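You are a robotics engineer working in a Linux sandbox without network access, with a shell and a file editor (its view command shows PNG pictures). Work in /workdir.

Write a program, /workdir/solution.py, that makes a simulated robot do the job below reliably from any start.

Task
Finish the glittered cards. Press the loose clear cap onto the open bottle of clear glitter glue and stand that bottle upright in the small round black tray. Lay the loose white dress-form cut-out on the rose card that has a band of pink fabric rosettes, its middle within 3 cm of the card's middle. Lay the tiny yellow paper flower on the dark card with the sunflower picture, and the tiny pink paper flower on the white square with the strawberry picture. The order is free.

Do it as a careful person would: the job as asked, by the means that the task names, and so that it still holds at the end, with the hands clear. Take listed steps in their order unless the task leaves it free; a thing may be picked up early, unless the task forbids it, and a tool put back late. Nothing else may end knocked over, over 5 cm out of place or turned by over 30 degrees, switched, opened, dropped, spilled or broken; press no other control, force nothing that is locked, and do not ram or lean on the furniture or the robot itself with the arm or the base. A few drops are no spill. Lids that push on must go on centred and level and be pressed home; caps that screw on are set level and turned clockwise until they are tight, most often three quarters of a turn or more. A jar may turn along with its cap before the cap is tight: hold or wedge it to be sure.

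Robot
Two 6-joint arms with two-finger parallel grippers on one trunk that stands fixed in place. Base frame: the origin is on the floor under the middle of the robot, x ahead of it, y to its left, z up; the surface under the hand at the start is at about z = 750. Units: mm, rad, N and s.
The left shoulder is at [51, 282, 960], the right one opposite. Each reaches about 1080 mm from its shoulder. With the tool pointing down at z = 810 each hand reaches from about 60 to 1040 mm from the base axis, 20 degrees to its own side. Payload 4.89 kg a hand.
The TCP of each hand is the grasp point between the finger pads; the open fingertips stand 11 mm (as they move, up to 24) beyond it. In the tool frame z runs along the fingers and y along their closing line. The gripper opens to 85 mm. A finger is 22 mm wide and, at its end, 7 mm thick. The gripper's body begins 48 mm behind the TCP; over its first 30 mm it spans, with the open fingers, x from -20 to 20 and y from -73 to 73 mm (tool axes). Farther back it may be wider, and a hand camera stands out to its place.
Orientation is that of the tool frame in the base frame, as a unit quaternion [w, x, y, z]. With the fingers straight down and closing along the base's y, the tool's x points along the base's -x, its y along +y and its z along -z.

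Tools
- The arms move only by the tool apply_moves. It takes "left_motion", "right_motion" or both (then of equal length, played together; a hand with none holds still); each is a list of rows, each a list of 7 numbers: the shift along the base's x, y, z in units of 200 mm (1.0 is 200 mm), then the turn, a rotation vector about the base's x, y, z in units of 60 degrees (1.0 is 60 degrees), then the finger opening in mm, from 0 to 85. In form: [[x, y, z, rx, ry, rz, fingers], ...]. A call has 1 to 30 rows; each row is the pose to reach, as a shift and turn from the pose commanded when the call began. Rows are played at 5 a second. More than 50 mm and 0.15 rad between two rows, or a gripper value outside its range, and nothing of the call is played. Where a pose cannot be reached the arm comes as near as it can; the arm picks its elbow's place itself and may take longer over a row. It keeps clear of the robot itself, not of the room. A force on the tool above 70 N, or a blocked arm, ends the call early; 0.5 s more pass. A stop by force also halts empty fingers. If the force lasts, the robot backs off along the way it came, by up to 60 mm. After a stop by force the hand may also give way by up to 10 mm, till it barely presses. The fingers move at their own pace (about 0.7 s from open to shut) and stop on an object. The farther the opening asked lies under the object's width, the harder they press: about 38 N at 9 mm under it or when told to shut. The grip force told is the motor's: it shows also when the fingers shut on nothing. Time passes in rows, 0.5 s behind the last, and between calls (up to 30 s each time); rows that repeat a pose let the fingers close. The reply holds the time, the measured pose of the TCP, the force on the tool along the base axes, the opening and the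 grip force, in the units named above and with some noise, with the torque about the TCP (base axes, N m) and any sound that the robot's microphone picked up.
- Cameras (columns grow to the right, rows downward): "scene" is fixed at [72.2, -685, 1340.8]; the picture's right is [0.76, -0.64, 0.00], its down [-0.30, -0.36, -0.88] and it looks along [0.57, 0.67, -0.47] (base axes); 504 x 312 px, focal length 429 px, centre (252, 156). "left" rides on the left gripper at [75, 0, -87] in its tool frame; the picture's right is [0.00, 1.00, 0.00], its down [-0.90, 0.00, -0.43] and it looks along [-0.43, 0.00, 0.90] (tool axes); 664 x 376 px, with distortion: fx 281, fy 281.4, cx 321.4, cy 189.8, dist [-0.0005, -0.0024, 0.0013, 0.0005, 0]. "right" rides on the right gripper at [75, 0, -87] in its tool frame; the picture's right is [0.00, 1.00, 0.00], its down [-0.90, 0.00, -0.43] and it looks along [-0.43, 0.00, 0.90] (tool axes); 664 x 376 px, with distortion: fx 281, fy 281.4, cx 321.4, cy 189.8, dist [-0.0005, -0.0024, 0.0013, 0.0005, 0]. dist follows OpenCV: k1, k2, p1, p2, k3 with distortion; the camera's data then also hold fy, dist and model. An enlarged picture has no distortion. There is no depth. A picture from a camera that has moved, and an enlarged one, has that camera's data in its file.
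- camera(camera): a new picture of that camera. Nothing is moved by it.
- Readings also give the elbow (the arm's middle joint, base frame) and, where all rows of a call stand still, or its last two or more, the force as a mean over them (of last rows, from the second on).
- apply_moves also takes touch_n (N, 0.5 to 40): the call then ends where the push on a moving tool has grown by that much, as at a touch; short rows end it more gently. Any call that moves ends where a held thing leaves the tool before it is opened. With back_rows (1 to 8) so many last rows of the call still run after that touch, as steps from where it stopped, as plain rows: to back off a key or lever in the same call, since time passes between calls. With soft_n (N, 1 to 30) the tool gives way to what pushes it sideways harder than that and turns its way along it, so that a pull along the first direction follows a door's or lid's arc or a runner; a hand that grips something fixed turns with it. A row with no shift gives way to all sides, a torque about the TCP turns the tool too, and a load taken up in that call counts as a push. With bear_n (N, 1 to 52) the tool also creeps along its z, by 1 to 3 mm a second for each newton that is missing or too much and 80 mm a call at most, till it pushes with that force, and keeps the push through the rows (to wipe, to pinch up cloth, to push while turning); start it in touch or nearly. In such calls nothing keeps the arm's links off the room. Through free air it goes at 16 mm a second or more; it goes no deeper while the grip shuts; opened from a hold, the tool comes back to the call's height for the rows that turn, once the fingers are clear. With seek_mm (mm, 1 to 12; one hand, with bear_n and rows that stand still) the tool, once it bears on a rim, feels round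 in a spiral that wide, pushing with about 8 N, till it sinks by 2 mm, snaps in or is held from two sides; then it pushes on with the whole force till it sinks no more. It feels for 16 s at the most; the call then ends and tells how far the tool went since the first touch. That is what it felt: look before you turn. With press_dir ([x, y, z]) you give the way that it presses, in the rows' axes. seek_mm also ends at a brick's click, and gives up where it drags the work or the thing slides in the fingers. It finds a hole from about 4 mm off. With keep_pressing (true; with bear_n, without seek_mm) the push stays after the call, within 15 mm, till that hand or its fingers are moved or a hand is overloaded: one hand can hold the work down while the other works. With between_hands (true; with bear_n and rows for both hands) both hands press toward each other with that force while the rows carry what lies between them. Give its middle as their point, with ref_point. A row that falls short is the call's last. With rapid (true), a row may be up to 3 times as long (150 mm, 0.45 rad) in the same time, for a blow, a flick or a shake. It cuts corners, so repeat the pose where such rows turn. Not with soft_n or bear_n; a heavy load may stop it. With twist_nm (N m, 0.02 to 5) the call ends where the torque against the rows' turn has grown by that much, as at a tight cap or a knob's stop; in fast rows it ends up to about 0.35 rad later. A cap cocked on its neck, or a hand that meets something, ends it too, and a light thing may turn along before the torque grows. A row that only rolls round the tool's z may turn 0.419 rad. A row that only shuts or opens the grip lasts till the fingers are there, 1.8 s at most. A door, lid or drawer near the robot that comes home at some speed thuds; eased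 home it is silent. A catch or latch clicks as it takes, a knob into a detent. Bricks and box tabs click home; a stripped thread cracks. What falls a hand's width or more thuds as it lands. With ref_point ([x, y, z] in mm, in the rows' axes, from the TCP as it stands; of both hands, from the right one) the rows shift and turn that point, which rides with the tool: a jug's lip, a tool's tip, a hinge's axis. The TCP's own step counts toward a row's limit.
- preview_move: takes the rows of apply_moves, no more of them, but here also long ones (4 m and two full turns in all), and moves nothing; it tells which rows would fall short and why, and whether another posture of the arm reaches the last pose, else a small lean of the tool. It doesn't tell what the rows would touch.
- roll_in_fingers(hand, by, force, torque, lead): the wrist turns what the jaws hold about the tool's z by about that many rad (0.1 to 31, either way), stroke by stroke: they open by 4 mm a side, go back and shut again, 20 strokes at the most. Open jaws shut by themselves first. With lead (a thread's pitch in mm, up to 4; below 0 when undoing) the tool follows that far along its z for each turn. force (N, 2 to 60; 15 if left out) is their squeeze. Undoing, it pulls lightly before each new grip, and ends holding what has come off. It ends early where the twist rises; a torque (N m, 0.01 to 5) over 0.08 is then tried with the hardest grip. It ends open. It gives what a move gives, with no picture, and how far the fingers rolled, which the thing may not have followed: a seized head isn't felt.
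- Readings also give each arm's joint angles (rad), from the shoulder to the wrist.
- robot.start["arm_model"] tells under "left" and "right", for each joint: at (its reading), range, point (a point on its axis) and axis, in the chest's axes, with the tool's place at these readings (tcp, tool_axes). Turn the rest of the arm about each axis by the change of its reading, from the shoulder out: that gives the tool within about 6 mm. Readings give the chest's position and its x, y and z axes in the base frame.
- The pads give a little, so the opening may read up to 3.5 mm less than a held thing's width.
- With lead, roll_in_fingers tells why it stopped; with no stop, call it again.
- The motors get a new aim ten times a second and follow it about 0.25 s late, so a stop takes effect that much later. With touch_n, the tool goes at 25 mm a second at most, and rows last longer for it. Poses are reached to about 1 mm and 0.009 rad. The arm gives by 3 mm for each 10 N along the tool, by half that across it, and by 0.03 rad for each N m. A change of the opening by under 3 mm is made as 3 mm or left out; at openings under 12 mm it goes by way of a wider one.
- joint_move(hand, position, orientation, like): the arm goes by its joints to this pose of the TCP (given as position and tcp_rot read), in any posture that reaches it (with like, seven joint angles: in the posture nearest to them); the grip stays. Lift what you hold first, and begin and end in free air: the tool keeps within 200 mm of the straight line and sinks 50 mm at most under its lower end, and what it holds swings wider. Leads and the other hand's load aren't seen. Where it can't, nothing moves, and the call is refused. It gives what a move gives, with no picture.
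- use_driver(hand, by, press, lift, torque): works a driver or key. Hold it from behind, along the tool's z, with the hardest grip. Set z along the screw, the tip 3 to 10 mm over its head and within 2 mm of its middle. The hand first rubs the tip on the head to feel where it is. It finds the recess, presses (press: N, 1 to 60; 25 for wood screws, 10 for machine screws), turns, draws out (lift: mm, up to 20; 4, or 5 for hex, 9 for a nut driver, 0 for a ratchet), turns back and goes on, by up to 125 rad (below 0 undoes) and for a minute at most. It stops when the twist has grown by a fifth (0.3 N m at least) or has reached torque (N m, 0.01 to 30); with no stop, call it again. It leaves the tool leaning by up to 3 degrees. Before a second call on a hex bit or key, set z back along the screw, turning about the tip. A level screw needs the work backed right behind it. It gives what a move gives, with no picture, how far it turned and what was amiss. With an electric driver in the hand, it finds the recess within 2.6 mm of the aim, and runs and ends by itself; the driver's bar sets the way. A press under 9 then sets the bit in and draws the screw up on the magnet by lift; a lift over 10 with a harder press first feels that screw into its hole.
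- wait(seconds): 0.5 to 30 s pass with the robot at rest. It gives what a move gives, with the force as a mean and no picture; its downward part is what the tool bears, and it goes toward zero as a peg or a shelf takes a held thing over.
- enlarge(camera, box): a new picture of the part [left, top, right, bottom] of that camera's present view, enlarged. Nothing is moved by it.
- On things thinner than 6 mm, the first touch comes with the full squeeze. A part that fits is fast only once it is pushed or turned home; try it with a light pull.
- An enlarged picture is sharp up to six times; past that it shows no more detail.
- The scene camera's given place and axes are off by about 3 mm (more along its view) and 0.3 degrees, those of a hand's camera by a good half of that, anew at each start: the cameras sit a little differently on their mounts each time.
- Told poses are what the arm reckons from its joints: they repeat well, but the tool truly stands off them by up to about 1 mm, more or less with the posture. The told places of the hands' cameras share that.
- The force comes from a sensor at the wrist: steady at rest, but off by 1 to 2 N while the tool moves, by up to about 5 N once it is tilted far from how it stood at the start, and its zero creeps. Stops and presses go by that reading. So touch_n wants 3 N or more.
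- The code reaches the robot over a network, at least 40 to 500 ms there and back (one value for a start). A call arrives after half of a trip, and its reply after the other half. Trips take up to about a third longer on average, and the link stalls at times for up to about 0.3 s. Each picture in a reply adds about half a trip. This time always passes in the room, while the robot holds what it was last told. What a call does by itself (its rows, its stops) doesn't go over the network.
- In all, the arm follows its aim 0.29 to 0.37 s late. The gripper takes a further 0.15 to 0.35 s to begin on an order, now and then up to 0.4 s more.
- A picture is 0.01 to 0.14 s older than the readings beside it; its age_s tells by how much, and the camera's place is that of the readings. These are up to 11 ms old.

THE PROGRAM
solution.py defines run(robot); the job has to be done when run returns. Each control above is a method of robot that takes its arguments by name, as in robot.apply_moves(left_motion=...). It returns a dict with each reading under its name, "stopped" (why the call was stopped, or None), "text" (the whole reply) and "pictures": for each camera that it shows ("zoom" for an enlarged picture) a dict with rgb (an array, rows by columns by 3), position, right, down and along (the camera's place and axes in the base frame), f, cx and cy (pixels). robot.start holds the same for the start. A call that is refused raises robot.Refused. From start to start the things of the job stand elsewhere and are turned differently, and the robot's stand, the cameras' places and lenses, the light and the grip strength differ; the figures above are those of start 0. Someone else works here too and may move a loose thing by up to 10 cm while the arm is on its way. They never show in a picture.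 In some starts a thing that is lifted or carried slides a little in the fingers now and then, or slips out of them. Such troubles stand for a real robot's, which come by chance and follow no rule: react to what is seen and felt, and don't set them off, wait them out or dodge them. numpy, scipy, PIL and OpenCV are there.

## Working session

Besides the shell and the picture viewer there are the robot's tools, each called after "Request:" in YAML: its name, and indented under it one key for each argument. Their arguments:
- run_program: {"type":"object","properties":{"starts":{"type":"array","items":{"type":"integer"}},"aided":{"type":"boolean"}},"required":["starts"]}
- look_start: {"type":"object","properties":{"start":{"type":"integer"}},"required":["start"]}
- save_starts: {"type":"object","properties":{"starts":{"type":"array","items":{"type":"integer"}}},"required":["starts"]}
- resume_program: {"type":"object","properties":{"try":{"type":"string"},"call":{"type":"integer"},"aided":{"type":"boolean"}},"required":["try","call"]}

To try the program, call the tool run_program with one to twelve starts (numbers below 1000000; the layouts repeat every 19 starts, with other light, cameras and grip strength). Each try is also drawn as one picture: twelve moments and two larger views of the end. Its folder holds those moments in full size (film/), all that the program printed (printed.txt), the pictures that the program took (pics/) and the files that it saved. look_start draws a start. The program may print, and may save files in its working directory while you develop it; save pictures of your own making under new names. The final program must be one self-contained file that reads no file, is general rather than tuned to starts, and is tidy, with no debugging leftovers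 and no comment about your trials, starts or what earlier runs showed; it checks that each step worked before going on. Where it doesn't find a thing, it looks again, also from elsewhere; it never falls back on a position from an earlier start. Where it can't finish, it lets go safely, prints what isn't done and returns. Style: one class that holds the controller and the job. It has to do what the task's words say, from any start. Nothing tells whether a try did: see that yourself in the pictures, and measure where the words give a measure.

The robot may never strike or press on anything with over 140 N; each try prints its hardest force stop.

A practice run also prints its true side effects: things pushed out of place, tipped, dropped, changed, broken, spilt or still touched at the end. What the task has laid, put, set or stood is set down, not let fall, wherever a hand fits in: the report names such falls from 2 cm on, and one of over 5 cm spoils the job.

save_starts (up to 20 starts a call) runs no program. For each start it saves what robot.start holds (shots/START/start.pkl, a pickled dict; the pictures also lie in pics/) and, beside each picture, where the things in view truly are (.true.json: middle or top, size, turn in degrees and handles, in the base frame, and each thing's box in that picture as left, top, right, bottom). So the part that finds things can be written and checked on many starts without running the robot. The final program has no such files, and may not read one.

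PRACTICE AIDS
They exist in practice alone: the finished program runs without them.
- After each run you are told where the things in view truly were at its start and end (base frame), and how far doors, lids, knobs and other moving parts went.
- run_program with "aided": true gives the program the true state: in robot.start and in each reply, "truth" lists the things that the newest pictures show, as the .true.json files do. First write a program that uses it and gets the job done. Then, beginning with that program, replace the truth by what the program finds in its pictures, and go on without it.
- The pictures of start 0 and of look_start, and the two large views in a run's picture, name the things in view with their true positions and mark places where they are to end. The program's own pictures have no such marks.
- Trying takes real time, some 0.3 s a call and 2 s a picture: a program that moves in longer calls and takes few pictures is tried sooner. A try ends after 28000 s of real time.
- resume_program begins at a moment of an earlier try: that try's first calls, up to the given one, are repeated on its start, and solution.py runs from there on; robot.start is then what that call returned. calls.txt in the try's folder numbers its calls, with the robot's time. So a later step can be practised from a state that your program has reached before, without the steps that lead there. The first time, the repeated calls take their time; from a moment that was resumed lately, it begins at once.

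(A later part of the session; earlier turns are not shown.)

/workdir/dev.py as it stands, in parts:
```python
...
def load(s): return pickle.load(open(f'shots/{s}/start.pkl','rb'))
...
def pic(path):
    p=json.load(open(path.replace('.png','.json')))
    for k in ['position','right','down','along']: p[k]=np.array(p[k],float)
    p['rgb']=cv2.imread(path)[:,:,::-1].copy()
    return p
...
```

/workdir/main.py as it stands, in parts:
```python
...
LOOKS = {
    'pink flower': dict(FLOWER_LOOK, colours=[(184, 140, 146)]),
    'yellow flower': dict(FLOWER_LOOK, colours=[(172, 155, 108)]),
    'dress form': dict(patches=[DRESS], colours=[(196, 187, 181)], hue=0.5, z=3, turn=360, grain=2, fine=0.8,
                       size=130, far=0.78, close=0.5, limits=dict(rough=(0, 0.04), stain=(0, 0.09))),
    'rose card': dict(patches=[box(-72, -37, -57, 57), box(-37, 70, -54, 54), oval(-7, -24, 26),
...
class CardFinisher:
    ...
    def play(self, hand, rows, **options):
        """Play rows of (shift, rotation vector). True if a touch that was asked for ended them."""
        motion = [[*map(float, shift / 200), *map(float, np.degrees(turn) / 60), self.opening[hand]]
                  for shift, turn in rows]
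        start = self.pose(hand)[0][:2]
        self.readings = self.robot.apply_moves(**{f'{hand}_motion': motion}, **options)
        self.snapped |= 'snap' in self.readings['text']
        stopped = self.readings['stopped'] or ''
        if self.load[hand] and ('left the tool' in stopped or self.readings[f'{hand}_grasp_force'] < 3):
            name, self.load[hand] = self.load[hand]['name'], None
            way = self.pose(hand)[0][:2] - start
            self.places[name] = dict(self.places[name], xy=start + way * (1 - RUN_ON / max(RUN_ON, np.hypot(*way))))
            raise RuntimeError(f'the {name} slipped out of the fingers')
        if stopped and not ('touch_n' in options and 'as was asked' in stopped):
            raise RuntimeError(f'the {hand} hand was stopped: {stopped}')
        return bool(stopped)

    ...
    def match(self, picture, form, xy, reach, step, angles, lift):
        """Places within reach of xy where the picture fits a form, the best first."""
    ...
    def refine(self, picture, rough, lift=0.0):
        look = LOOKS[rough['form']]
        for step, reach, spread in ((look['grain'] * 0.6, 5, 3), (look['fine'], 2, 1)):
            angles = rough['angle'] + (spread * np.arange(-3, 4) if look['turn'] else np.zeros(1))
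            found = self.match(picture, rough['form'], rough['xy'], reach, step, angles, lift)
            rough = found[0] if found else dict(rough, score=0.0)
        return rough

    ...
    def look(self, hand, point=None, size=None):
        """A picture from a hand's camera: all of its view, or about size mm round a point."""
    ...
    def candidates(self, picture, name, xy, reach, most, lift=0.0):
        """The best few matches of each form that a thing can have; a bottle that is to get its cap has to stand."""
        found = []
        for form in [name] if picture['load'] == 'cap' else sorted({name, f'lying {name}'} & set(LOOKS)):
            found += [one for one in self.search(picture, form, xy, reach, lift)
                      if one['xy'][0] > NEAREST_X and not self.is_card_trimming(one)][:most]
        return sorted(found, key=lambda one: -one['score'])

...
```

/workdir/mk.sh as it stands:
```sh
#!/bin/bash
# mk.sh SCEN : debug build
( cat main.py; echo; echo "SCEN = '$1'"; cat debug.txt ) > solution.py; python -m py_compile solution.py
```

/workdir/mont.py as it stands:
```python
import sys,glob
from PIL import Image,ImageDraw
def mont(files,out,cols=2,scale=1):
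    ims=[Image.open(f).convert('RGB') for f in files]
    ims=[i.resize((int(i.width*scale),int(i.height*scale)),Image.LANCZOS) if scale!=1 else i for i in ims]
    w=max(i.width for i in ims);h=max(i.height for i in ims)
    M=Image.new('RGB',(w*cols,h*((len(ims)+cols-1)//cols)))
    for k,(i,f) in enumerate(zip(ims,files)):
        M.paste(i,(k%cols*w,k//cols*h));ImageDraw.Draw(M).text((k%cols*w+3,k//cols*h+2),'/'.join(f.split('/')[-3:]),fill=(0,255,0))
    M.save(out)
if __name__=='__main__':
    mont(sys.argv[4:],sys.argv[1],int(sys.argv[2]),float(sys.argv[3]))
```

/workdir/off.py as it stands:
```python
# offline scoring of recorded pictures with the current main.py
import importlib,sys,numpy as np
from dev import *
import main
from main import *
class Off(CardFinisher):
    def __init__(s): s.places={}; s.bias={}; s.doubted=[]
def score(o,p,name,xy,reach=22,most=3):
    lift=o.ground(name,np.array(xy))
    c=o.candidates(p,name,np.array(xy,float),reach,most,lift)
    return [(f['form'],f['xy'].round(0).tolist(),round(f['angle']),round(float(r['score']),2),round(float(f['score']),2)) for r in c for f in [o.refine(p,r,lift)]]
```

View /workdir/m.png

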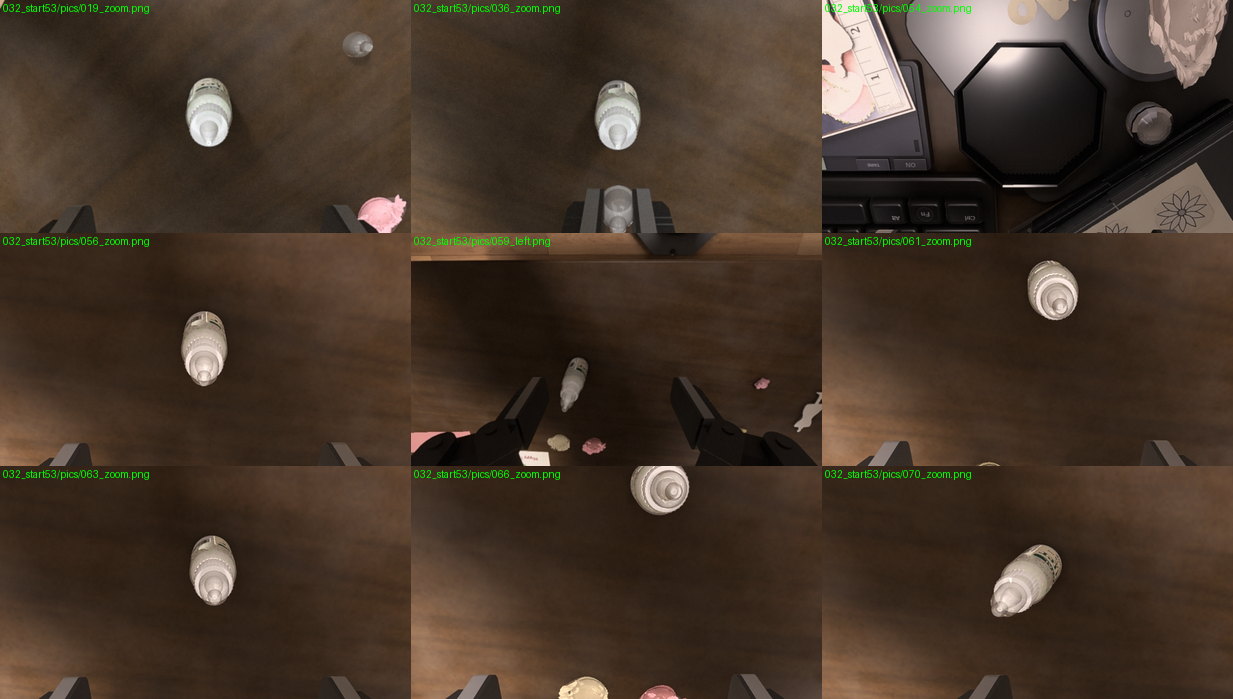

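View /workdir/m2.png

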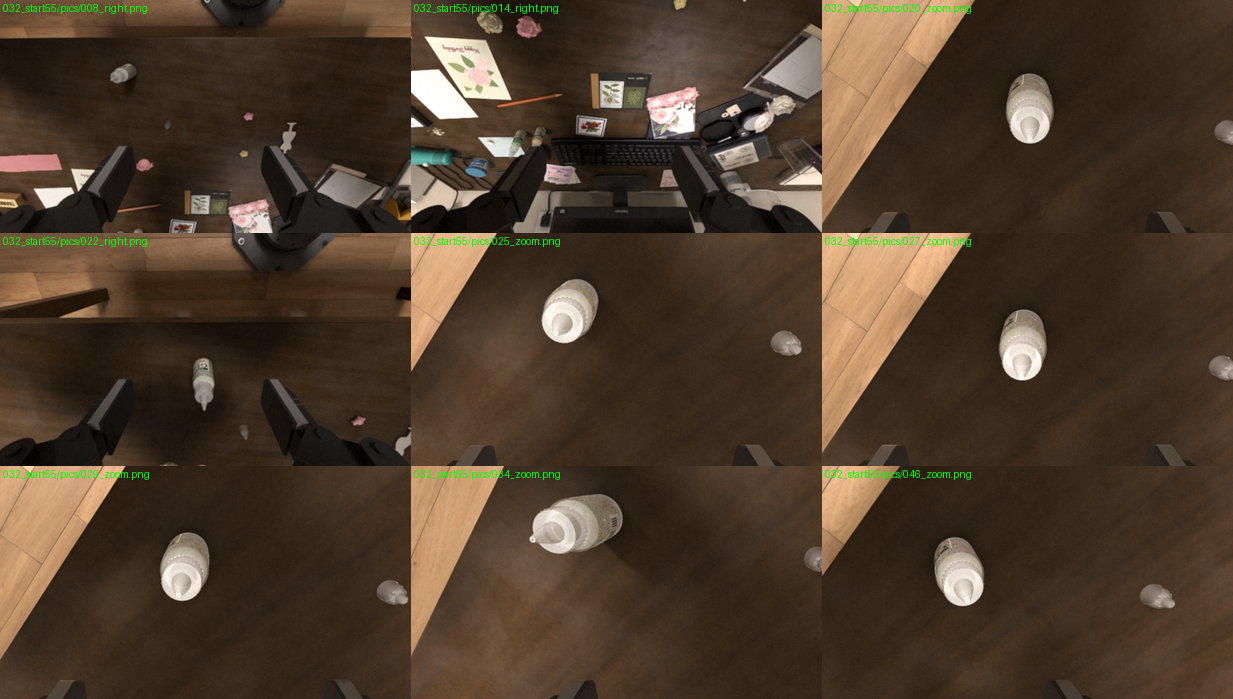

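```bash
cd /workdir && cat > lk.py <<'EOF'
# details of likeness
import sys,numpy as np,cv2
from off import *
class Det(Off):
    def likeness(s,look,patch,seen,labels):
        r=super().likeness(look,patch,seen,labels)
        inside=(labels>0).astype(np.uint8);depth=cv2.distanceTransform(inside,cv2.DIST_L2,3)
        core=(depth>0.35*depth.max())&seen
        rim=(cv2.dilate(inside,np.ones((7,7)))>cv2.dilate(inside,np.ones((3,3))))&seen
        if core.any() and rim.any():
            light,tint=np.log(patch.mean(-1)+10),s.tint(patch)
            bright=core&(light>=np.median(light[core]))
            s.last=dict(like=round(float(r),2),parts=[(s.tint(patch[(labels==i+1)&seen].mean(0))-s.tint(c)).round(3).tolist() for i,c in enumerate(look['colours']) if ((labels==i+1)&seen).sum()>8],
              stain=round(float(np.percentile(np.linalg.norm(tint[bright]-s.tint(look['colours'][0]),axis=-1),85)),3),contrast=round(float(light[core].mean()-np.median(light[rim])),2),ground=np.median(tint[rim],0).round(3).tolist())
        return r
def det(path,name,xy,gap=85,load=None):
    p=pic(path);p['gap']=gap;p['load']=load
    o=Det();c=o.candidates(p,name,np.array(xy,float),22,1)
    for r in c[:1]:
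        f=o.refine(p,r);o.match(p,f['form'],f['xy'],0.01,LOOKS[f['form']]['fine'],[f['angle']],0)
        print(path[5:],f['form'],f['xy'].round(1),round(float(f['score']),2),{k:(np.round(v,3).tolist()) for k,v in o.last.items()})
if __name__=='__main__':
    for n in ['019','036','056','063','070']: det(f'runs/032_start53/pics/{n}_zoom.png','bottle',(402,-334))
    for n in ['020','027','029']: det(f'runs/032_start55/pics/{n}_zoom.png','bottle',(330,-367))
EOF
python lk.py; cat runs/032_start53/pics/056_zoom.json | head -c 600
```

```text
032_start53/pics/019_zoom.png bottle [ 401.4 -333.1] 0.94 {'like': 1.0, 'parts': [[0.026, -0.042], [-0.015, -0.008]], 'stain': 0.057, 'contrast': 1.39, 'ground': [0.167, -0.197]}
032_start53/pics/036_zoom.png bottle [ 400.8 -334. ] 0.93 {'like': 1.0, 'parts': [[0.027, -0.025], [-0.014, -0.007]], 'stain': 0.059, 'contrast': 1.3, 'ground': [0.166, -0.186]}
032_start53/pics/056_zoom.png bottle [ 400.5 -335.5] 0.58 {'like': 0.63, 'parts': [[0.114, -0.088], [0.078, -0.056]], 'stain': 0.091, 'contrast': 1.53, 'ground': [0.28, -0.28]}
032_start53/pics/063_zoom.png bottle [ 399.9 -335.8] 0.58 {'like': 0.63, 'parts': [[0.115, -0.085], [0.079, -0.057]], 'stain': 0.093, 'contrast': 1.55, 'ground': [0.281, -0.284]}
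032_start53/pics/070_zoom.png bottle [ 400.2 -335.8] 0.54 {'like': 0.59, 'parts': [[0.113, -0.102], [0.077, -0.058]], 'stain': 0.092, 'contrast': 1.42, 'ground': [0.276, -0.279]}
032_start55/pics/020_zoom.png bottle [ 329.4 -367. ] 0.61 {'like': 0.67, 'parts': [[0.109, -0.097], [0.043, -0.051]], 'stain': 0.06, 'contrast': 1.37, 'ground': [0.197, -0.225]}
032_start55/pics/027_zoom.png bottle [ 329.1 -367.3] 0.59 {'like': 0.67, 'parts': [[0.109, -0.1], [0.04, -0.05]], 'stain': 0.059, 'contrast': 1.23, 'ground': [0.18, -0.195]}
032_start55/pics/029_zoom.png bottle [ 329.1 -367. ] 0.56 {'like': 0.67, 'parts': [[0.11, -0.097], [0.043, -0.052]], 'stain': 0.059, 'contrast': 1.24, 'ground': [0.181, -0.193]}
{"position": [345.7, -334.7, 962.1], "right": [0.0005, 1.0, 0.0019], "down": [0.8983, -0.0013, 0.4394], "along": [0.4394, 0.0015, -0.8983], "f": 514.0, "cx": 333.0, "cy": 261.6, "age_s": 0.108}
```

```bash
cd /workdir && ls shots | sort -n | tr '\n' ' '; echo; ls runs | sed 's/.*start//' | sort -n | uniq | tr '\n' ' '; echo; ls runs | wc -l; ls runs/*/data.pkl | wc -l; ls; P=runs/032_start; python mont.py m.png 3 0.62 ${P}53/pics/000_left.png ${P}53/pics/000_right.png ${P}55/pics/000_left.png ${P}55/pics/000_right.png ${P}50/pics/000_left.png ${P}50/pics/000_right.png ${P}54/pics/000_left.png ${P}54/pics/000_right.png ${P}57/pics/000_left.png
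```

```text
0 1 2 3 4 5 6 7 8 9 10 11 12 13 14 15 16 17 18 
0 1 2 3 4 5 6 7 8 9 10 11 12 13 14 15 16 17 18 20 21 22 23 24 25 26 27 28 29 30 31 32 33 34 35 40 41 42 43 44 45 46 47 48 49 50 51 52 53 54 55 56 57 58 59 
101
11
__pycache__
base.txt
debug.txt
dev.py
ev1.py
ev10.py
ev2.py
ev3.py
ev4.py
ev5.py
ev6.py
ev7.py
ev8.py
ev9.py
exp1.txt
exp2.txt
exp3.txt
exp4.txt
exp5.txt
f.sh
key.sh
lg.sh
lk.py
m.png
m2.png
main.py
main_v1.txt
mk.sh
mont.py
off.py
part1.py
pics
probe.py
rp.py
runs
shots
show.sh
slips.py
solution.py
start0
tab.py
vis.py
vw.py
```

View /workdir/m.png

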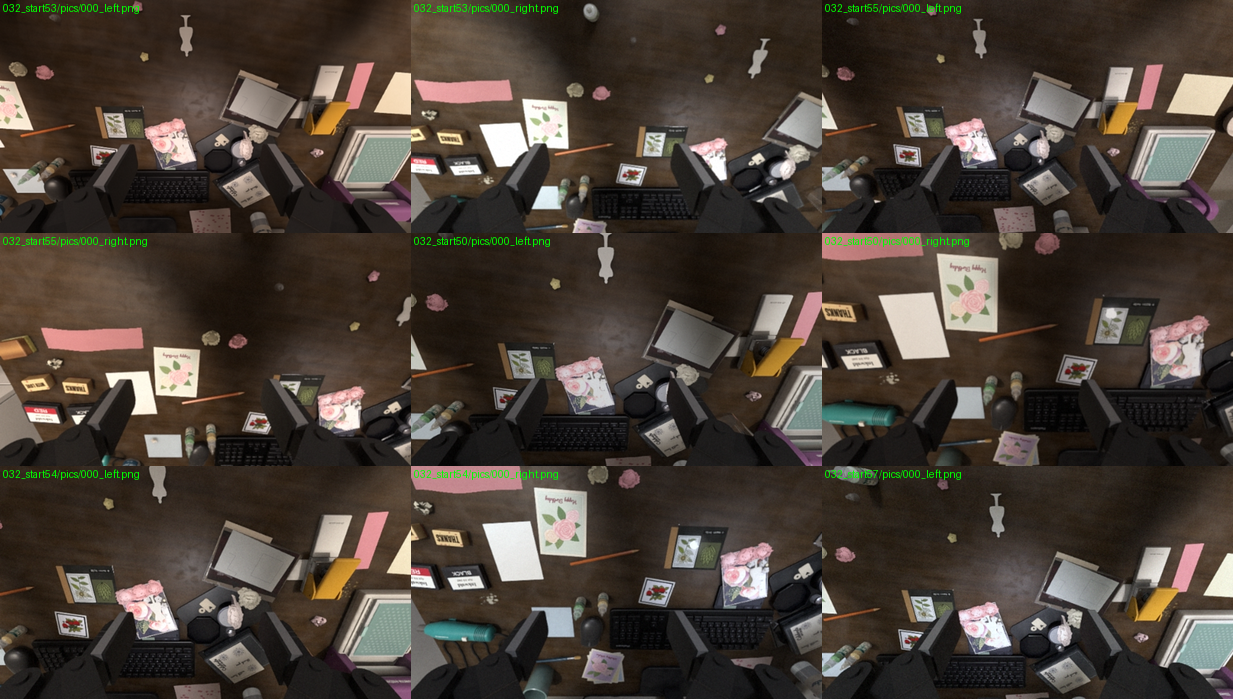

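```bash
cd /workdir && cat debug.txt | head -70; ls runs/*/log.txt | wc -l; grep -m5 -i look runs/031_start42/log.txt; nproc
```

```text
import traceback, time
class Debug(CardFinisher):
    def __init__(self, robot):
        self.f = open('log.txt', 'w'); self.n = 0; self.truth = {}
        super().__init__(robot)
        self.note(robot.start)
    def log(self, *a):
        print('%6.1f' % self.readings['clock'], *a, file=self.f, flush=True)
    def note(self, r):
        out = []
        for t in r.get('truth') or []:
            c = t.get('centre', t.get('top'))
            if t['name'] in ('glitter glue bottle', 'glitter glue cap', 'paper flower', 'chipboard dress form', 'paint tray', 'sunflower card') or 'straw' in t['name'] or 'rose card' in t['name']:
                key = (t['name'], tuple(c), t.get('tilt'))
                if key not in self.truth:
                    self.truth[key] = 1; out.append('%s %s %s %s' % (t['name'][-10:], [int(v) for v in c], t.get('yaw'), t.get('tilt')))
        if out: self.log('   TRUE', '; '.join(out))
    def play(self, hand, rows, **o):
        try:
            return super().play(hand, rows, **o)
        finally:
            r = self.readings
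            self.log(hand[0], len(rows), o or '', r[hand + '_position'], np.round(self.aim[hand]).tolist(), 'F', r[hand + '_contact_force'], 'gap', r[hand + '_finger_gap'], r[hand + '_grasp_force'], (r['stopped'] or '')[:70], [l for l in r['text'].split('\n') if l.startswith('heard')] or '')
            self.note(r)
    def look(self, hand, point=None, size=None):
        p = super().look(hand, point, size)
        self.n += 1; self.log('look', self.n, hand, size or '', p['gap'], p['load'])
        return p
    def s(self, f): return f and '%s %s %.0f %.2f' % (f['form'], np.round(f['xy'], 1).tolist(), f['angle'], f['score'])
    def refine(self, *a):
        f = super().refine(*a); self.log('   refine', self.s(f)); return f
    def measure(self, hand, name, xy, **k):
        f = super().measure(hand, name, xy, **k); self.log('   MEASURE', name, np.round(xy).tolist(), '->', self.s(f)); return f
    def survey(self, name):
        try: super().survey(name)
        finally: self.log('SURVEY', name, [self.s(f) for f in self.places.values()])
    def calibrate(self, *a):
        super().calibrate(*a); self.log('BIAS', self.bias)
    def free_spot(self, *a):
        f = super().free_spot(*a); self.log('SPOT', f); return f
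    def attempt(self, action, *a):
        def act():
            try: action(*a)
            except Exception as e:
                self.log('TROUBLE', repr(e)); raise
        return super().attempt(act)
    def deliver(self, name):
        self.log('DELIVER', name); super().deliver(name)
class Harness(Debug):
    '''practice only: provokes the mishaps named in SCEN once each'''
    def __init__(self, robot):
        super().__init__(robot)
        self.todo = set(SCEN.split(','))
        if 'dressonly' in self.todo: self.done |= {'cap', 'bottle'}
        self.rng = np.random.default_rng(int(abs(robot.start['left_position'][0]) * 10 + robot.start['right_position'][2] * 1000))
    def once(self, key):
        if key in self.todo:
            self.todo.discard(key); self.log('HARNESS', key); return True
    def measure(self, hand, name, xy, **k):
        if name == 'bottle' and self.load[hand] and self.load[hand]['name'] == 'cap' and self.once('cap'):
            self.move(hand, self.pose(hand)[0] + [*turned((30, 0), self.rng.uniform(-90, 90)), 0])
            self.set_jaws(hand, 30)
        return super().measure(hand, name, xy, **k)
    def carry(self, hand, xy, yaw):
        name = self.load[hand]['name']
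        if name == 'bottle' and self.once('bottle'):
            p = self.pose(hand)[0]
            self.move_z(hand, p[2] + 35)
65
   9.2 look 1 left  85.2 None
  14.1 look 2 right  85.2 None
  18.3 look 3 left  85.2 None
  22.7 look 4 right  85.2 None
  33.2 look 5 left 200 85.2 None
2
```

```bash
cd /workdir && cat > ds.py <<'EOF'
# dataset of close looks from debug logs
import glob,re,os,pickle,numpy as np
def build():
    out=[]
    for lg in sorted(glob.glob('runs/*/log.txt')):
        d=os.path.dirname(lg)
        pics=sorted([p for p in glob.glob(d+'/pics/*.png') if not os.path.basename(p).startswith('000')],key=lambda p:int(os.path.basename(p).split('_')[0]))
        L=open(lg).read().split('\n')
        looks=[l for l in L if re.match(r'\s*[\d.]+ look ',l)]
        if len(looks)!=len(pics): print('skip',d,len(looks),len(pics)); continue
        cur=None
        for l in L:
            m=re.match(r'\s*[\d.]+ look (\d+) (\w+) (\d*) ?([\d.]+) (.*)',l)
            if m:
                w=l.split()
                size=len(l.split(' look ')[1].split(' '))
                parts=l.split(' look ')[1].split(' ',4)
                cur=dict(path=pics[int(parts[0])-1],hand=parts[1],gap=float(parts[3]),load=None if parts[4]=='None' else parts[4],run=d)
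            m=re.match(r'\s*[\d.]+ +MEASURE (.*?) \[(.*?)\] -> (.*)',l)
            if m and cur:
                e=dict(cur,name=m[1],guess=np.array(eval(m[2])))
                r=re.match(r'(.*?) \[(.*?)\] (-?\d+) ([\d.]+)',m[3])
                if r: e.update(form=r[1],xy=np.array(eval(r[2])),angle=float(r[3]),score=float(r[4]))
                out.append(e)
    return out
if __name__=='__main__':
    D=build();pickle.dump(D,open('ds.pkl','wb'));print(len(D),len({e['run'].split('start')[1] for e in D}))
EOF
python ds.py | tail -30
```

```text
2033 36
```

```bash
cd /workdir && cat > wb.py <<'EOF'
import pickle,numpy as np,cv2,collections,sys
from lk import *
D=pickle.load(open('ds.pkl','rb'))
def finger(p):
    rgb=p['rgb'].astype(np.float32);h,w=rgb.shape[:2]
    v,u=np.mgrid[:h,:w]
    side=abs(u-p['cx'])/p['f'];down=(v-p['cy'])/p['f']
    m=(down>0.42)&(down<0.6)&(side>0.58)&(side<0.78)
    return rgb[m].mean(0)
def desk(p):
    rgb=cv2.GaussianBlur(p['rgb'].astype(np.float32),(0,0),1.5)
    t=np.log(rgb+1);t=t[...,::2]-t[...,1:2];l=rgb.mean(-1)
    m=(l>35)&(l<90)&(t[...,0]>0.1)&(t[...,1]<-0.1)
    return np.median(t[m],0)
if __name__=='__main__':
    seen=collections.Counter();R=[]
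    for e in D:
        if e.get('form') not in('bottle','dress form','pink flower','yellow flower','cap') or e['score']<0.6: continue
        s=int(e['run'].split('start')[1]);k=(s,e['hand'],e['form'])
        if seen[k]>=1: continue
        seen[k]+=1
        p=pic(e['path']);p['gap']=e['gap'];p['load']=e['load']
        o=Det();f=o.refine(p,dict(form=e['form'],xy=e['xy'],angle=e['angle']))
        o.match(p,f['form'],f['xy'],0.01,LOOKS[f['form']]['fine'],[f['angle']],0)
        if not hasattr(o,'last'): continue
        p0=pic(e['run']+f"/pics/000_{e['hand']}.png");fc=finger(p0)
        R.append(dict(s=s,hand=e['hand'],form=e['form'],dev=np.array(o.last['parts'][-1]),low=np.array(o.last['parts'][0]),fin=np.log(fc[::2]/fc[1]),fl=fc[1],desk=desk(p0),score=f['score'],ground=np.array(o.last['ground'])))
    pickle.dump(R,open('wb.pkl','wb'))
    for form in ('bottle','dress form','pink flower','yellow flower','cap'):
        r=[x for x in R if x['form']==form];dev=np.array([x['dev'] for x in r])
        print(form,len(r),'mean',dev.mean(0).round(3),'sd',dev.std(0).round(3))
        for key in('fin','desk','ground'):
            X=np.array([x[key] for x in r])
            print('   ',key,X.mean(0).round(3),X.std(0).round(3),'resid',(dev-X).std(0).round(3),'slope',[round(np.polyfit(X[:,i],dev[:,i],1)[0],2) for i in(0,1)],'corr',[round(np.corrcoef(X[:,i],dev[:,i])[0,1],2) for i in (0,1)])
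    for s in range(50,60):
        for h in('left','right'):
            p0=pic(f'runs/032_start{s}/pics/000_{h}.png');fc=finger(p0);print(s,h,np.log(fc[::2]/fc[1]).round(3),fc.round(0),desk(p0).round(3))
EOF
time python wb.py
```

```text
bottle 55 mean [-0.011  0.001] sd [0.024 0.017]
    fin [0.035 0.008] [0.049 0.027] resid [0.033 0.015] slope [np.float64(0.39), np.float64(0.55)] corr [np.float64(0.82), np.float64(0.86)]
    desk [ 0.224 -0.221] [0.024 0.023] resid [0.009 0.01 ] slope [np.float64(0.91), np.float64(0.68)] corr [np.float64(0.93), np.float64(0.92)]
    ground [ 0.175 -0.179] [0.04  0.042] resid [0.029 0.036] slope [np.float64(0.41), np.float64(0.22)] corr [np.float64(0.7), np.float64(0.55)]
dress form 29 mean [-0.017  0.008] sd [0.024 0.016]
    fin [0.047 0.012] [0.04  0.025] resid [0.024 0.014] slope [np.float64(0.49), np.float64(0.56)] corr [np.float64(0.83), np.float64(0.86)]
    desk [ 0.222 -0.22 ] [0.025 0.021] resid [0.011 0.014] slope [np.float64(0.85), np.float64(0.57)] corr [np.float64(0.9), np.float64(0.73)]
    ground [ 0.168 -0.148] [0.025 0.017] resid [0.01  0.009] slope [np.float64(0.87), np.float64(0.81)] corr [np.float64(0.91), np.float64(0.87)]
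pink flower 21 mean [0.015 0.032] sd [0.027 0.017]
    fin [0.012 0.005] [0.059 0.025] resid [0.057 0.011] slope [np.float64(0.14), np.float64(0.64)] corr [np.float64(0.29), np.float64(0.93)]
    desk [ 0.218 -0.218] [0.023 0.021] resid [0.026 0.009] slope [np.float64(0.53), np.float64(0.73)] corr [np.float64(0.45), np.float64(0.91)]
    ground [ 0.236 -0.187] [0.026 0.019] resid [0.03  0.005] slope [np.float64(0.38), np.float64(0.87)] corr [np.float64(0.36), np.float64(0.96)]
yellow flower 22 mean [-0.019  0.004] sd [0.018 0.018]
    fin [0.014 0.006] [0.058 0.025] resid [0.052 0.026] slope [np.float64(0.15), np.float64(0.21)] corr [np.float64(0.48), np.float64(0.29)]
    desk [ 0.218 -0.217] [0.022 0.021] resid [0.016 0.023] slope [np.float64(0.59), np.float64(0.22)] corr [np.float64(0.72), np.float64(0.25)]
    ground [ 0.141 -0.133] [0.041 0.018] resid [0.035 0.026] slope [np.float64(0.22), np.float64(-0.06)] corr [np.float64(0.5), np.float64(-0.06)]
cap 28 mean [-0.018  0.028] sd [0.024 0.019]
    fin [0.025 0.001] [0.059 0.026] resid [0.043 0.01 ] slope [np.float64(0.31), np.float64(0.69)] corr [np.float64(0.78), np.float64(0.95)]
    desk [ 0.223 -0.222] [0.026 0.023] resid [0.009 0.009] slope [np.float64(0.86), np.float64(0.77)] corr [np.float64(0.94), np.float64(0.91)]
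    ground [ 0.208 -0.196] [0.024 0.019] resid [0.006 0.009] slope [np.float64(0.94), np.float64(0.9)] corr [np.float64(0.97), np.float64(0.89)]
50 left [ 0.063 -0.028] [29. 27. 26.] [ 0.229 -0.237]
50 right [ 0.098 -0.056] [26. 23. 22.] [ 0.26 -0.27]
51 left [0.01  0.028] [34. 34. 35.] [ 0.195 -0.21 ]
51 right [0.019 0.007] [38. 38. 38.] [ 0.188 -0.218]
52 left [ 0.067 -0.02 ] [31. 29. 28.] [ 0.242 -0.237]
52 right [ 0.096 -0.043] [29. 26. 25.] [ 0.271 -0.258]
53 left [ 0.16  -0.064] [35. 30. 28.] [ 0.313 -0.299]
53 right [ 0.039 -0.022] [40. 39. 38.] [ 0.214 -0.242]
54 left [ 0.096 -0.028] [30. 28. 27.] [ 0.247 -0.263]
54 right [0.048 0.024] [33. 31. 32.] [ 0.198 -0.199]
55 left [0.075 0.004] [36. 34. 34.] [ 0.246 -0.236]
55 right [ 0.112 -0.09 ] [42. 37. 34.] [ 0.274 -0.29 ]
56 left [0.034 0.031] [29. 28. 29.] [ 0.211 -0.212]
56 right [-0.1    0.014] [30. 34. 34.] [ 0.207 -0.209]
57 left [0.011 0.006] [33. 33. 33.] [ 0.207 -0.235]
57 right [-0.021 -0.036] [26. 27. 26.] [ 0.24  -0.224]
58 left [ 0.067 -0.003] [32. 30. 30.] [ 0.243 -0.227]
58 right [ 0.106 -0.077] [30. 27. 25.] [ 0.272 -0.259]
59 left [ 0.112 -0.042] [30. 27. 26.] [ 0.264 -0.262]
59 right [ 0.09  -0.061] [27. 24. 23.] [ 0.276 -0.267]
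real	0m17.177s
user	0m16.450s
sys	0m0.603s
```

```bash
cd /workdir && sed -n 11,100p runs/032_start52/calls.txt | sed 's/apply_moves/mv/' | tr '\n' ';'; echo; P=runs/032_start52/pics; ls $P | grep -v json | head -40 | tr '\n' ' '; ls -d runs/*start18; head -c 1500 $(ls runs/*start18/printed.txt | tail -1)
```

```text
11 58.4 s mv;12 60.5 s mv;13 63.4 s mv;14 63.7 s enlarge;15 69.1 s mv;16 69.4 s enlarge;17 75.2 s mv;18 75.5 s enlarge;19 77.6 s mv;20 82.5 s mv;21 84.9 s mv;22 86.0 s mv;23 88.1 s mv;24 90.0 s mv;25 91.5 s mv;26 91.8 s enlarge;27 93.1 s mv;28 93.4 s enlarge;29 94.9 s mv;30 96.0 s mv;31 101.1 s mv;32 103.6 s mv;33 106.1 s mv;34 107.6 s mv;35 110.0 s mv;36 111.7 s mv;37 114.8 s mv;38 115.0 s enlarge;39 117.4 s mv;40 119.7 s mv;41 121.7 s mv;42 123.8 s mv;43 124.9 s mv;44 126.0 s mv;45 129.7 s mv;46 132.5 s mv;47 132.8 s camera;48 137.7 s mv;49 137.9 s camera;50 142.2 s mv;51 142.4 s camera;52 146.4 s mv;53 146.8 s camera;54 152.0 s mv;55 154.1 s mv;56 155.6 s mv;57 155.9 s enlarge;58 158.2 s mv;59 159.8 s mv;60 160.1 s camera;61 161.9 s mv;62 163.8 s mv;63 164.1 s enlarge;64 166.4 s mv;65 171.3 s mv;66 173.8 s mv;67 174.8 s mv;68 176.9 s mv;69 178.6 s mv;70 180.4 s mv;71 182.5 s mv;72 185.1 s mv;73 186.9 s mv;74 188.4 s mv;75 190.3 s mv;76 191.5 s mv;77 191.8 s enlarge;78 193.2 s mv;79 193.5 s enlarge;80 197.0 s mv;81 200.0 s mv;82 202.5 s mv;83 203.6 s mv;84 205.6 s mv;85 207.1 s mv;86 211.4 s mv;87 213.1 s mv;88 215.2 s mv;89 217.1 s mv;90 218.6 s mv;91 220.3 s mv;92 222.4 s mv;93 222.7 s enlarge;94 224.7 s mv;95 229.6 s mv;96 232.1 s mv;97 233.2 s mv;98 235.1 s mv;99 236.9 s mv;100 239.0 s mv;
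000_left.png 000_right.png 000_scene.png 005_left.png 008_right.png 011_left.png 014_right.png 019_zoom.png 023_zoom.png 026_zoom.png 036_zoom.png 038_zoom.png 052_zoom.png 063_left.png 066_right.png 068_left.png 071_right.png 076_zoom.png 079_right.png 083_zoom.png 099_zoom.png 101_zoom.png 117_zoom.png 127_zoom.png 129_zoom.png 143_zoom.png 145_zoom.png 153_zoom.png 161_zoom.png 163_zoom.png 165_zoom.png 167_zoom.png 177_zoom.png 184_zoom.png 186_zoom.png 192_zoom.png 194_zoom.png 209_zoom.png 212_zoom.png 214_zoom.png runs/018_start18
runs/019_start18
runs/022_start18
Setback: the cap missed the nozzle.
```

View /workdir/runs/032_start52/film.png

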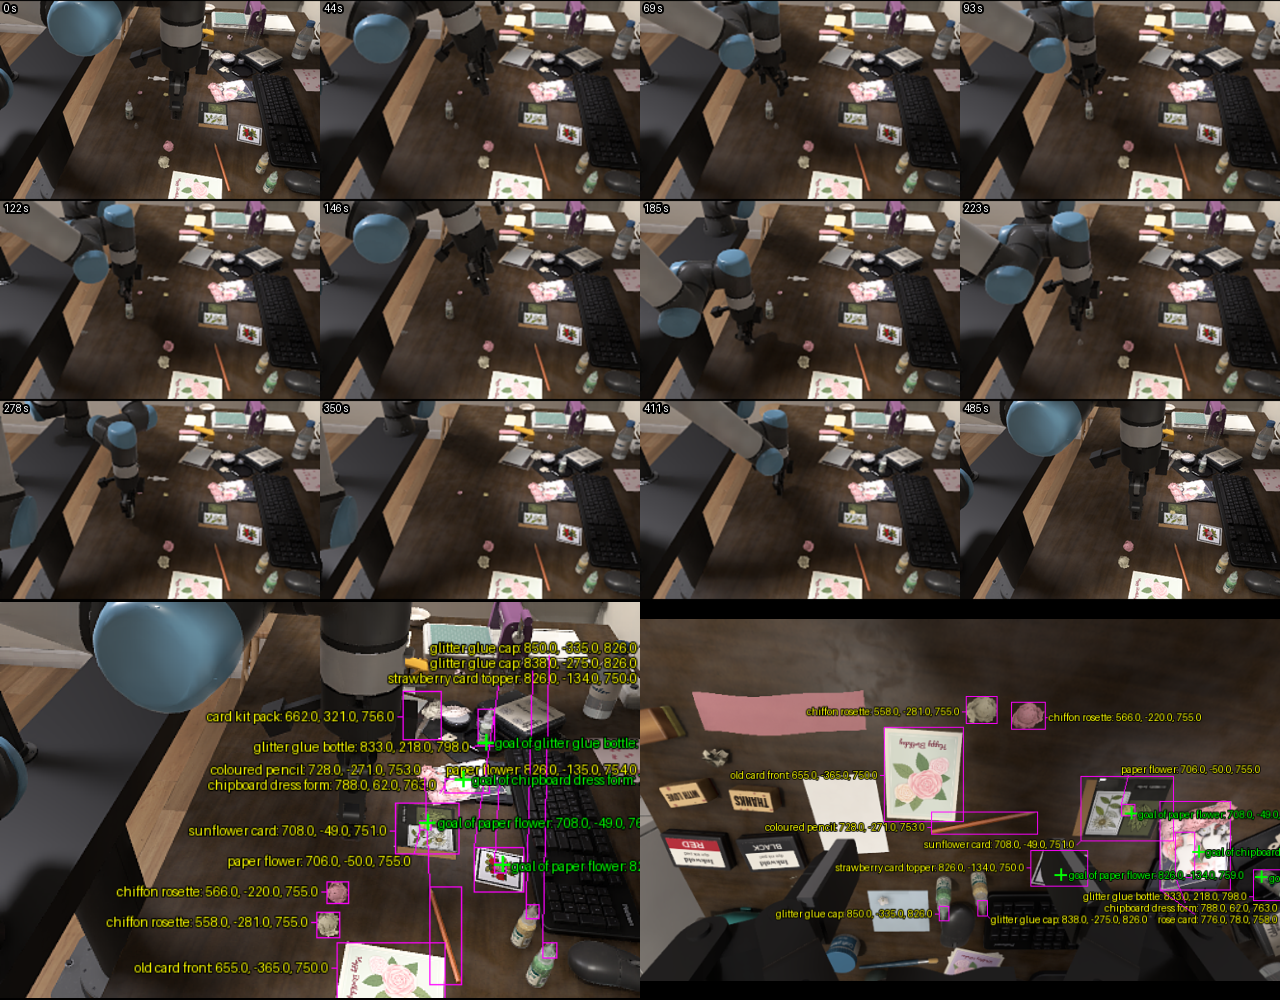

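```bash
cd /workdir && P=runs/032_start52/pics; python mont.py m.png 3 0.62 $P/026_zoom.png $P/036_zoom.png $P/038_zoom.png $P/052_zoom.png $P/076_zoom.png $P/083_zoom.png $P/127_zoom.png $P/129_zoom.png $P/145_zoom.png; cat runs/018_start18/printed.txt | head -c 1500; ls runs/*/printed.txt | xargs grep -l -i "reach\|short" 
```

```text
Setback: the cap slipped out of the fingers.
Setback: the cap slipped out of the fingers.
Setback: the cap is not where it was seen.
Setback: the cap is not where it was seen.
Setback: the cap was not found.
Setback: the left hand cannot reach [ 303. -275.  875.].
Setback: the left hand cannot reach [ 303. -275.  875.].
Setback: the left hand cannot reach [ 303. -275.  875.].
Setback: the left hand cannot reach [ 303. -275.  875.].
Setback: the left hand cannot reach [ 303. -275.  875.].
Setback: the left hand cannot reach [ 303. -275.  875.].
Setback: the left hand cannot reach [ 303. -275.  875.].
Setback: the left hand cannot reach [ 303. -275.  875.].
Setback: the left hand cannot reach [ 303. -275.  875.].
Setback: the left hand cannot reach [ 303. -275.  875.].
Setback: the dress form slipped out of the fingers.
Setback: the jaws missed the dress form.
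Setback: the cap was not found.
Setback: the left hand cannot reach [ 303. -275.  875.].
Setback: the left hand cannot reach [ 303. -275.  875.].
Setback: the left hand cannot reach [ 303. -275.  875.].
Setback: the left hand cannot reach [ 303. -275.  875.].
Setback: the left hand cannot reach [ 303. -275.  875.].
Setback: the left hand cannot reach [ 303. -275.  875.].
Setback: the left hand cannot reach [ 303. -275.  875.].
Setback: the left hand cannot reach [ 303. -275.  875.].
Setback: the left hand cannot reach [ 303. -275.  875.].
Setback: the left hand cannot reach [ 303. -275.  875.].
Not done: the cap is not onruns/007_start0/printed.txt
runs/007_start9/printed.txt
runs/018_start18/printed.txt
runs/023_start15/printed.txt
runs/023_start16/printed.txt
runs/032_start53/printed.txt
```

View /workdir/m.png

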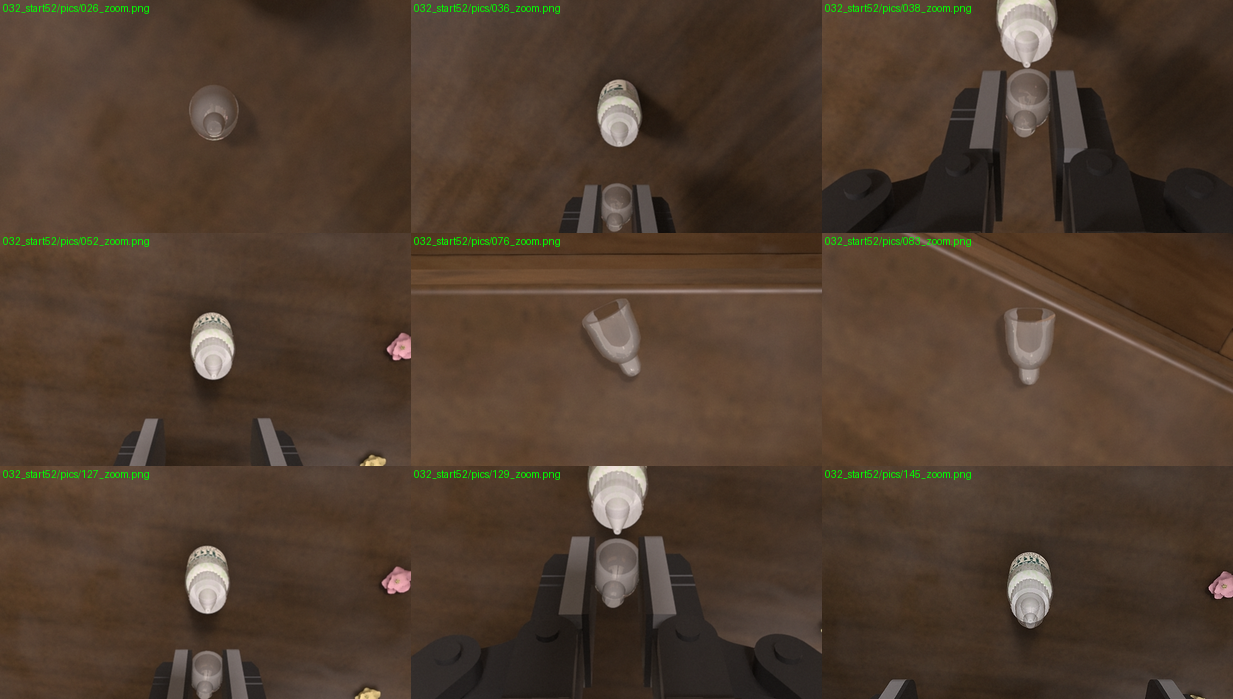

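```bash
cd /workdir && sed -n 70,140p debug.txt; grep -h "cannot reach" runs/*/printed.txt | sort | uniq -c; ls runs/019_start18 runs/022_start18; head -c 2500 runs/019_start18/printed.txt
```

```text
            self.move_z(hand, p[2] + 35)
            self.move(hand, np.array([*(p[:2] + (xy - p[:2]) * self.rng.uniform(0.1, 0.45)), p[2] + 30]), self.rng.uniform(-60, 60), self.rng.choice([-30, 30]))
            self.set_jaws(hand, 50)
        if name in ('dress form', 'pink flower', 'yellow flower') and self.once(name.split()[0]):
            p = self.pose(hand)[0]
            super().carry(hand, p[:2] + (xy - p[:2]) * self.rng.uniform(*((0.62, 0.88) if name == 'dress form' else (0.6, 0.95))), yaw)
            self.set_jaws(hand, 50)
        super().carry(hand, xy, yaw)
    def inspect(self, hand, name, yaw=0):
        if self.once('moved ' + name):
            self.places[name]['xy'] = self.places[name]['xy'] + turned((100, 0), self.rng.uniform(0, 360))
        return super().inspect(hand, name, yaw)
    def cap_offset(self, hand):
        o = super().cap_offset(hand); self.log('OFFSET', o)
        for mm in (3, 4, 5, 6, 8, 12):
            if self.once('miss%d' % mm): return o + turned((mm, 0), self.rng.uniform(0, 360))
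        return o
    def stay(self, hand, rows, **o):
        super().stay(hand, rows, **o)
        if o.get('bear_n') == 24 and 'deaf' in self.todo or o.get('bear_n') == 36 and self.once('deaf'): self.snapped = False
    def set_down(self, hand):
        if self.load[hand]['name'] == 'dress form' and self.once('dressoff'):
            b = self.places['rose card']
            while True:
                o = self.rng.uniform((-45, -45), (38, 45))
                if np.hypot(*o) > 30: break
            self.move_z(hand, 815)
            yaw = self.rng.uniform(-30, 40); xy = b['xy'] + turned(o, b['angle'])
            self.log('OFF', o, yaw)
            self.move(hand, np.array([*(xy - turned(self.load[hand]['offset'], yaw)), 815]), yaw)
            self.places['dress form'] = dict(self.places['dress form'], xy=xy, angle=yaw)
        super().set_down(hand)
    def jaw_yaws(self, name):
        return np.array(super().jaw_yaws(name)) + (self.rng.uniform(-20, 20) if name == 'cap' and self.places[name]['form'] == 'cap' and 'capyaw' in self.todo else 0)
    def deliver(self, name):
        if name == 'dress form' and 'short' in self.todo or name == 'yellow flower' and 'dressonly' in self.todo:
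            self.done |= set(GOALS); raise SystemExit
        super().deliver(name)
def run(robot):
    try: Harness(robot).work()
    except SystemExit: pass
      1     raise RuntimeError(f'the {hand} hand cannot reach {np.round(position)}')
      1 RuntimeError: the left hand cannot reach [280 620 980]
     20 Setback: the left hand cannot reach [ 303. -275.  875.].
      7 Setback: the left hand cannot reach [ 421. -389.  875.].
      1 Setback: the left hand cannot reach [ 422. -389.  875.].
      1 Setback: the right hand cannot reach [ 288. -245.  851.].
      1 Setback: the right hand cannot reach [ 388. -253.  852.].
      1 Setback: the right hand cannot reach [ 391. -253.  852.].
      1 Setback: the right hand cannot reach [ 392. -251.  852.].
      1 Setback: the right hand cannot reach [ 394. -251.  852.].
      1 Setback: the right hand cannot reach [ 395. -251.  852.].
      1 Setback: the right hand cannot reach [ 397. -250.  853.].
      1 Setback: the right hand cannot reach [ 399. -250.  852.].
      1 Setback: the right hand cannot reach [ 400. -249.  853.].
      1 Setback: the right hand cannot reach [ 406. -332.  852.].
      3 Starting a step again: the left hand cannot reach [ 175. -218.  875.].
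      5 Starting a step again: the right hand cannot reach [ 280 -620  980].
runs/019_start18:
calls.txt
film
film.png
log.txt
pics
printed.txt
solution.py

runs/022_start18:
calls.txt
film
film.png
log.txt
pics
printed.txt
solution.py
```

```bash
cd /workdir && ./mk.sh short
```

```text
(no output)
```

Request:
run_program:
  starts: [52]
  aided: true

```text
start 52: the program ran to its end; ended at 300 s after 133 calls; force stops 0; side effects: none; picture: runs/033_start52/film.png
truly, at the start (base frame, mm): glitter glue bottle middle [418.0, -105.0, 791.0], turned -77.0 degrees; paint tray top [834.0, 217.0, 757.0], turned -90.0 degrees; chipboard dress form middle [488.0, 130.0, 752.0], turned -90.0 degrees; rose card middle [775.0, 78.0, 758.0], turned -74.0 degrees; paper flower middle [530.0, 30.0, 753.0], turned -90.0 degrees; sunflower card middle [708.0, -49.0, 751.0], turned -92.0 degrees; paper flower middle [430.0, 30.0, 753.0], turned -90.0 degrees; strawberry card topper middle [826.0, -134.0, 750.0], turned -100.0 degrees; chiffon rosette middle [558.0, -281.0, 755.0]; old card front middle [655.0, -365.0, 750.0], turned -94.0 degrees; chiffon rosette middle [566.0, -220.0, 755.0]; coloured pencil middle [728.0, -271.0, 753.0], turned -168.0 degrees; paper pad middle [614.0, 296.0, 752.0], turned -110.0 degrees; glitter glue cap middle [838.0, -275.0, 826.0], turned -102.0 degrees; glitter glue cap middle [850.0, -335.0, 826.0], turned -102.0 degrees; card kit pack middle [662.0, 321.0, 756.0], turned -110.0 degrees
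truly, at the end (base frame, mm): glitter glue bottle middle [834.0, 218.0, 798.0], turned -78.0 degrees; paint tray top [834.0, 217.0, 757.0], turned -90.0 degrees; chipboard dress form middle [488.0, 130.0, 752.0], turned -90.0 degrees; rose card middle [775.0, 78.0, 758.0], turned -74.0 degrees; paper flower middle [530.0, 30.0, 753.0], turned -90.0 degrees; sunflower card middle [708.0, -49.0, 751.0], turned -92.0 degrees; paper flower middle [430.0, 30.0, 753.0], turned -90.0 degrees; strawberry card topper middle [826.0, -134.0, 750.0], turned -100.0 degrees; glitter glue cap middle [834.0, 218.0, 832.0], turned 90.0 degrees; paint tray middle [834.0, 217.0, 761.0], turned -90.0 degrees; control key middle [893.0, 174.0, 770.0], slid to -0.0 (shut 0.0, open 3.0); glitter pot lid middle [837.0, 288.0, 771.0], turned -90.0 degrees; shift key middle [913.0, 165.0, 770.0], slid to -0.0 (shut 0.0, open 3.0); fn key middle [893.0, 149.0, 770.0], slid to -0.0 (shut 0.0, open 3.0); silver glitter pot middle [837.0, 288.0, 761.0], turned -90.0 degrees; caps lock key middle [932.0, 170.0, 770.0], slid to -0.0 (shut 0.0, open 3.0)
truly, parts that move: punch lever turns from 0 (shut) to 20 (open) degrees: -0 at the start, -0 to -0 on the way, -0 at the end; punch ram slides from 0 (shut) to 16 (open) mm: -0 at the start, -0 to -0 on the way, -0 at the end; control key slides from 0 (shut) to 3 (open) mm: -0 at the start, -0 to -0 on the way, -0 at the end; shift key slides from 0 (shut) to 3 (open) mm: -0 at the start, -0 to -0 on the way, -0 at the end; fn key slides from 0 (shut) to 3 (open) mm: -0 at the start, -0 to -0 on the way, -0 at the end; caps lock key slides from 0 (shut) to 3 (open) mm: -0 at the start, -0 to -0 on the way, -0 at the end; scale on key slides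 from 0 (shut) to 1 (open) mm: -0 at the start, -0 to -0 on the way, -0 at the end; front flap turns from 0 (shut) to 175 (open) degrees: -0 at the start, -0 to -0 on the way, -0 at the end
Setback: the cap did not snap home.
```

Request:
save_starts:
  starts: [1000,1001,1002,1003,1004,1005,1006,1007,1008,1009,1010,1011,1012,1013,1014,1015,1016,1017,1018,1019]

```text
shots/1000: start.pkl, pics/000_scene.true.json, pics/000_right.true.json, pics/000_left.true.json
shots/1001: start.pkl, pics/000_scene.true.json, pics/000_right.true.json, pics/000_left.true.json
shots/1002: start.pkl, pics/000_scene.true.json, pics/000_right.true.json, pics/000_left.true.json
shots/1003: start.pkl, pics/000_scene.true.json, pics/000_right.true.json, pics/000_left.true.json
shots/1004: start.pkl, pics/000_scene.true.json, pics/000_right.true.json, pics/000_left.true.json
shots/1005: start.pkl, pics/000_scene.true.json, pics/000_right.true.json, pics/000_left.true.json
shots/1006: start.pkl, pics/000_scene.true.json, pics/000_right.true.json, pics/000_left.true.json
shots/1007: start.pkl, pics/000_scene.true.json, pics/000_right.true.json, pics/000_left.true.json
shots/1008: start.pkl, pics/000_scene.true.json, pics/000_right.true.json, pics/000_left.true.json
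shots/1009: start.pkl, pics/000_scene.true.json, pics/000_right.true.json, pics/000_left.true.json
shots/1010: start.pkl, pics/000_scene.true.json, pics/000_right.true.json, pics/000_left.true.json
shots/1011: start.pkl, pics/000_scene.true.json, pics/000_right.true.json, pics/000_left.true.json
shots/1012: start.pkl, pics/000_scene.true.json, pics/000_right.true.json, pics/000_left.true.json
shots/1013: start.pkl, pics/000_scene.true.json, pics/000_right.true.json, pics/000_left.true.json
shots/1014: start.pkl, pics/000_scene.true.json, pics/000_right.true.json, pics/000_left.true.json
shots/1015: start.pkl, pics/000_scene.true.json, pics/000_right.true.json, pics/000_left.true.json
shots/1016: start.pkl, pics/000_scene.true.json, pics/000_right.true.json, pics/000_left.true.json
shots/1017: start.pkl, pics/000_scene.true.json, pics/000_right.true.json, pics/000_left.true.json
shots/1018: start.pkl, pics/000_scene.true.json, pics/000_right.true.json, pics/000_left.true.json
shots/1019: start.pkl, pics/000_scene.true.json, pics/000_right.true.json, pics/000_left.true.json
```

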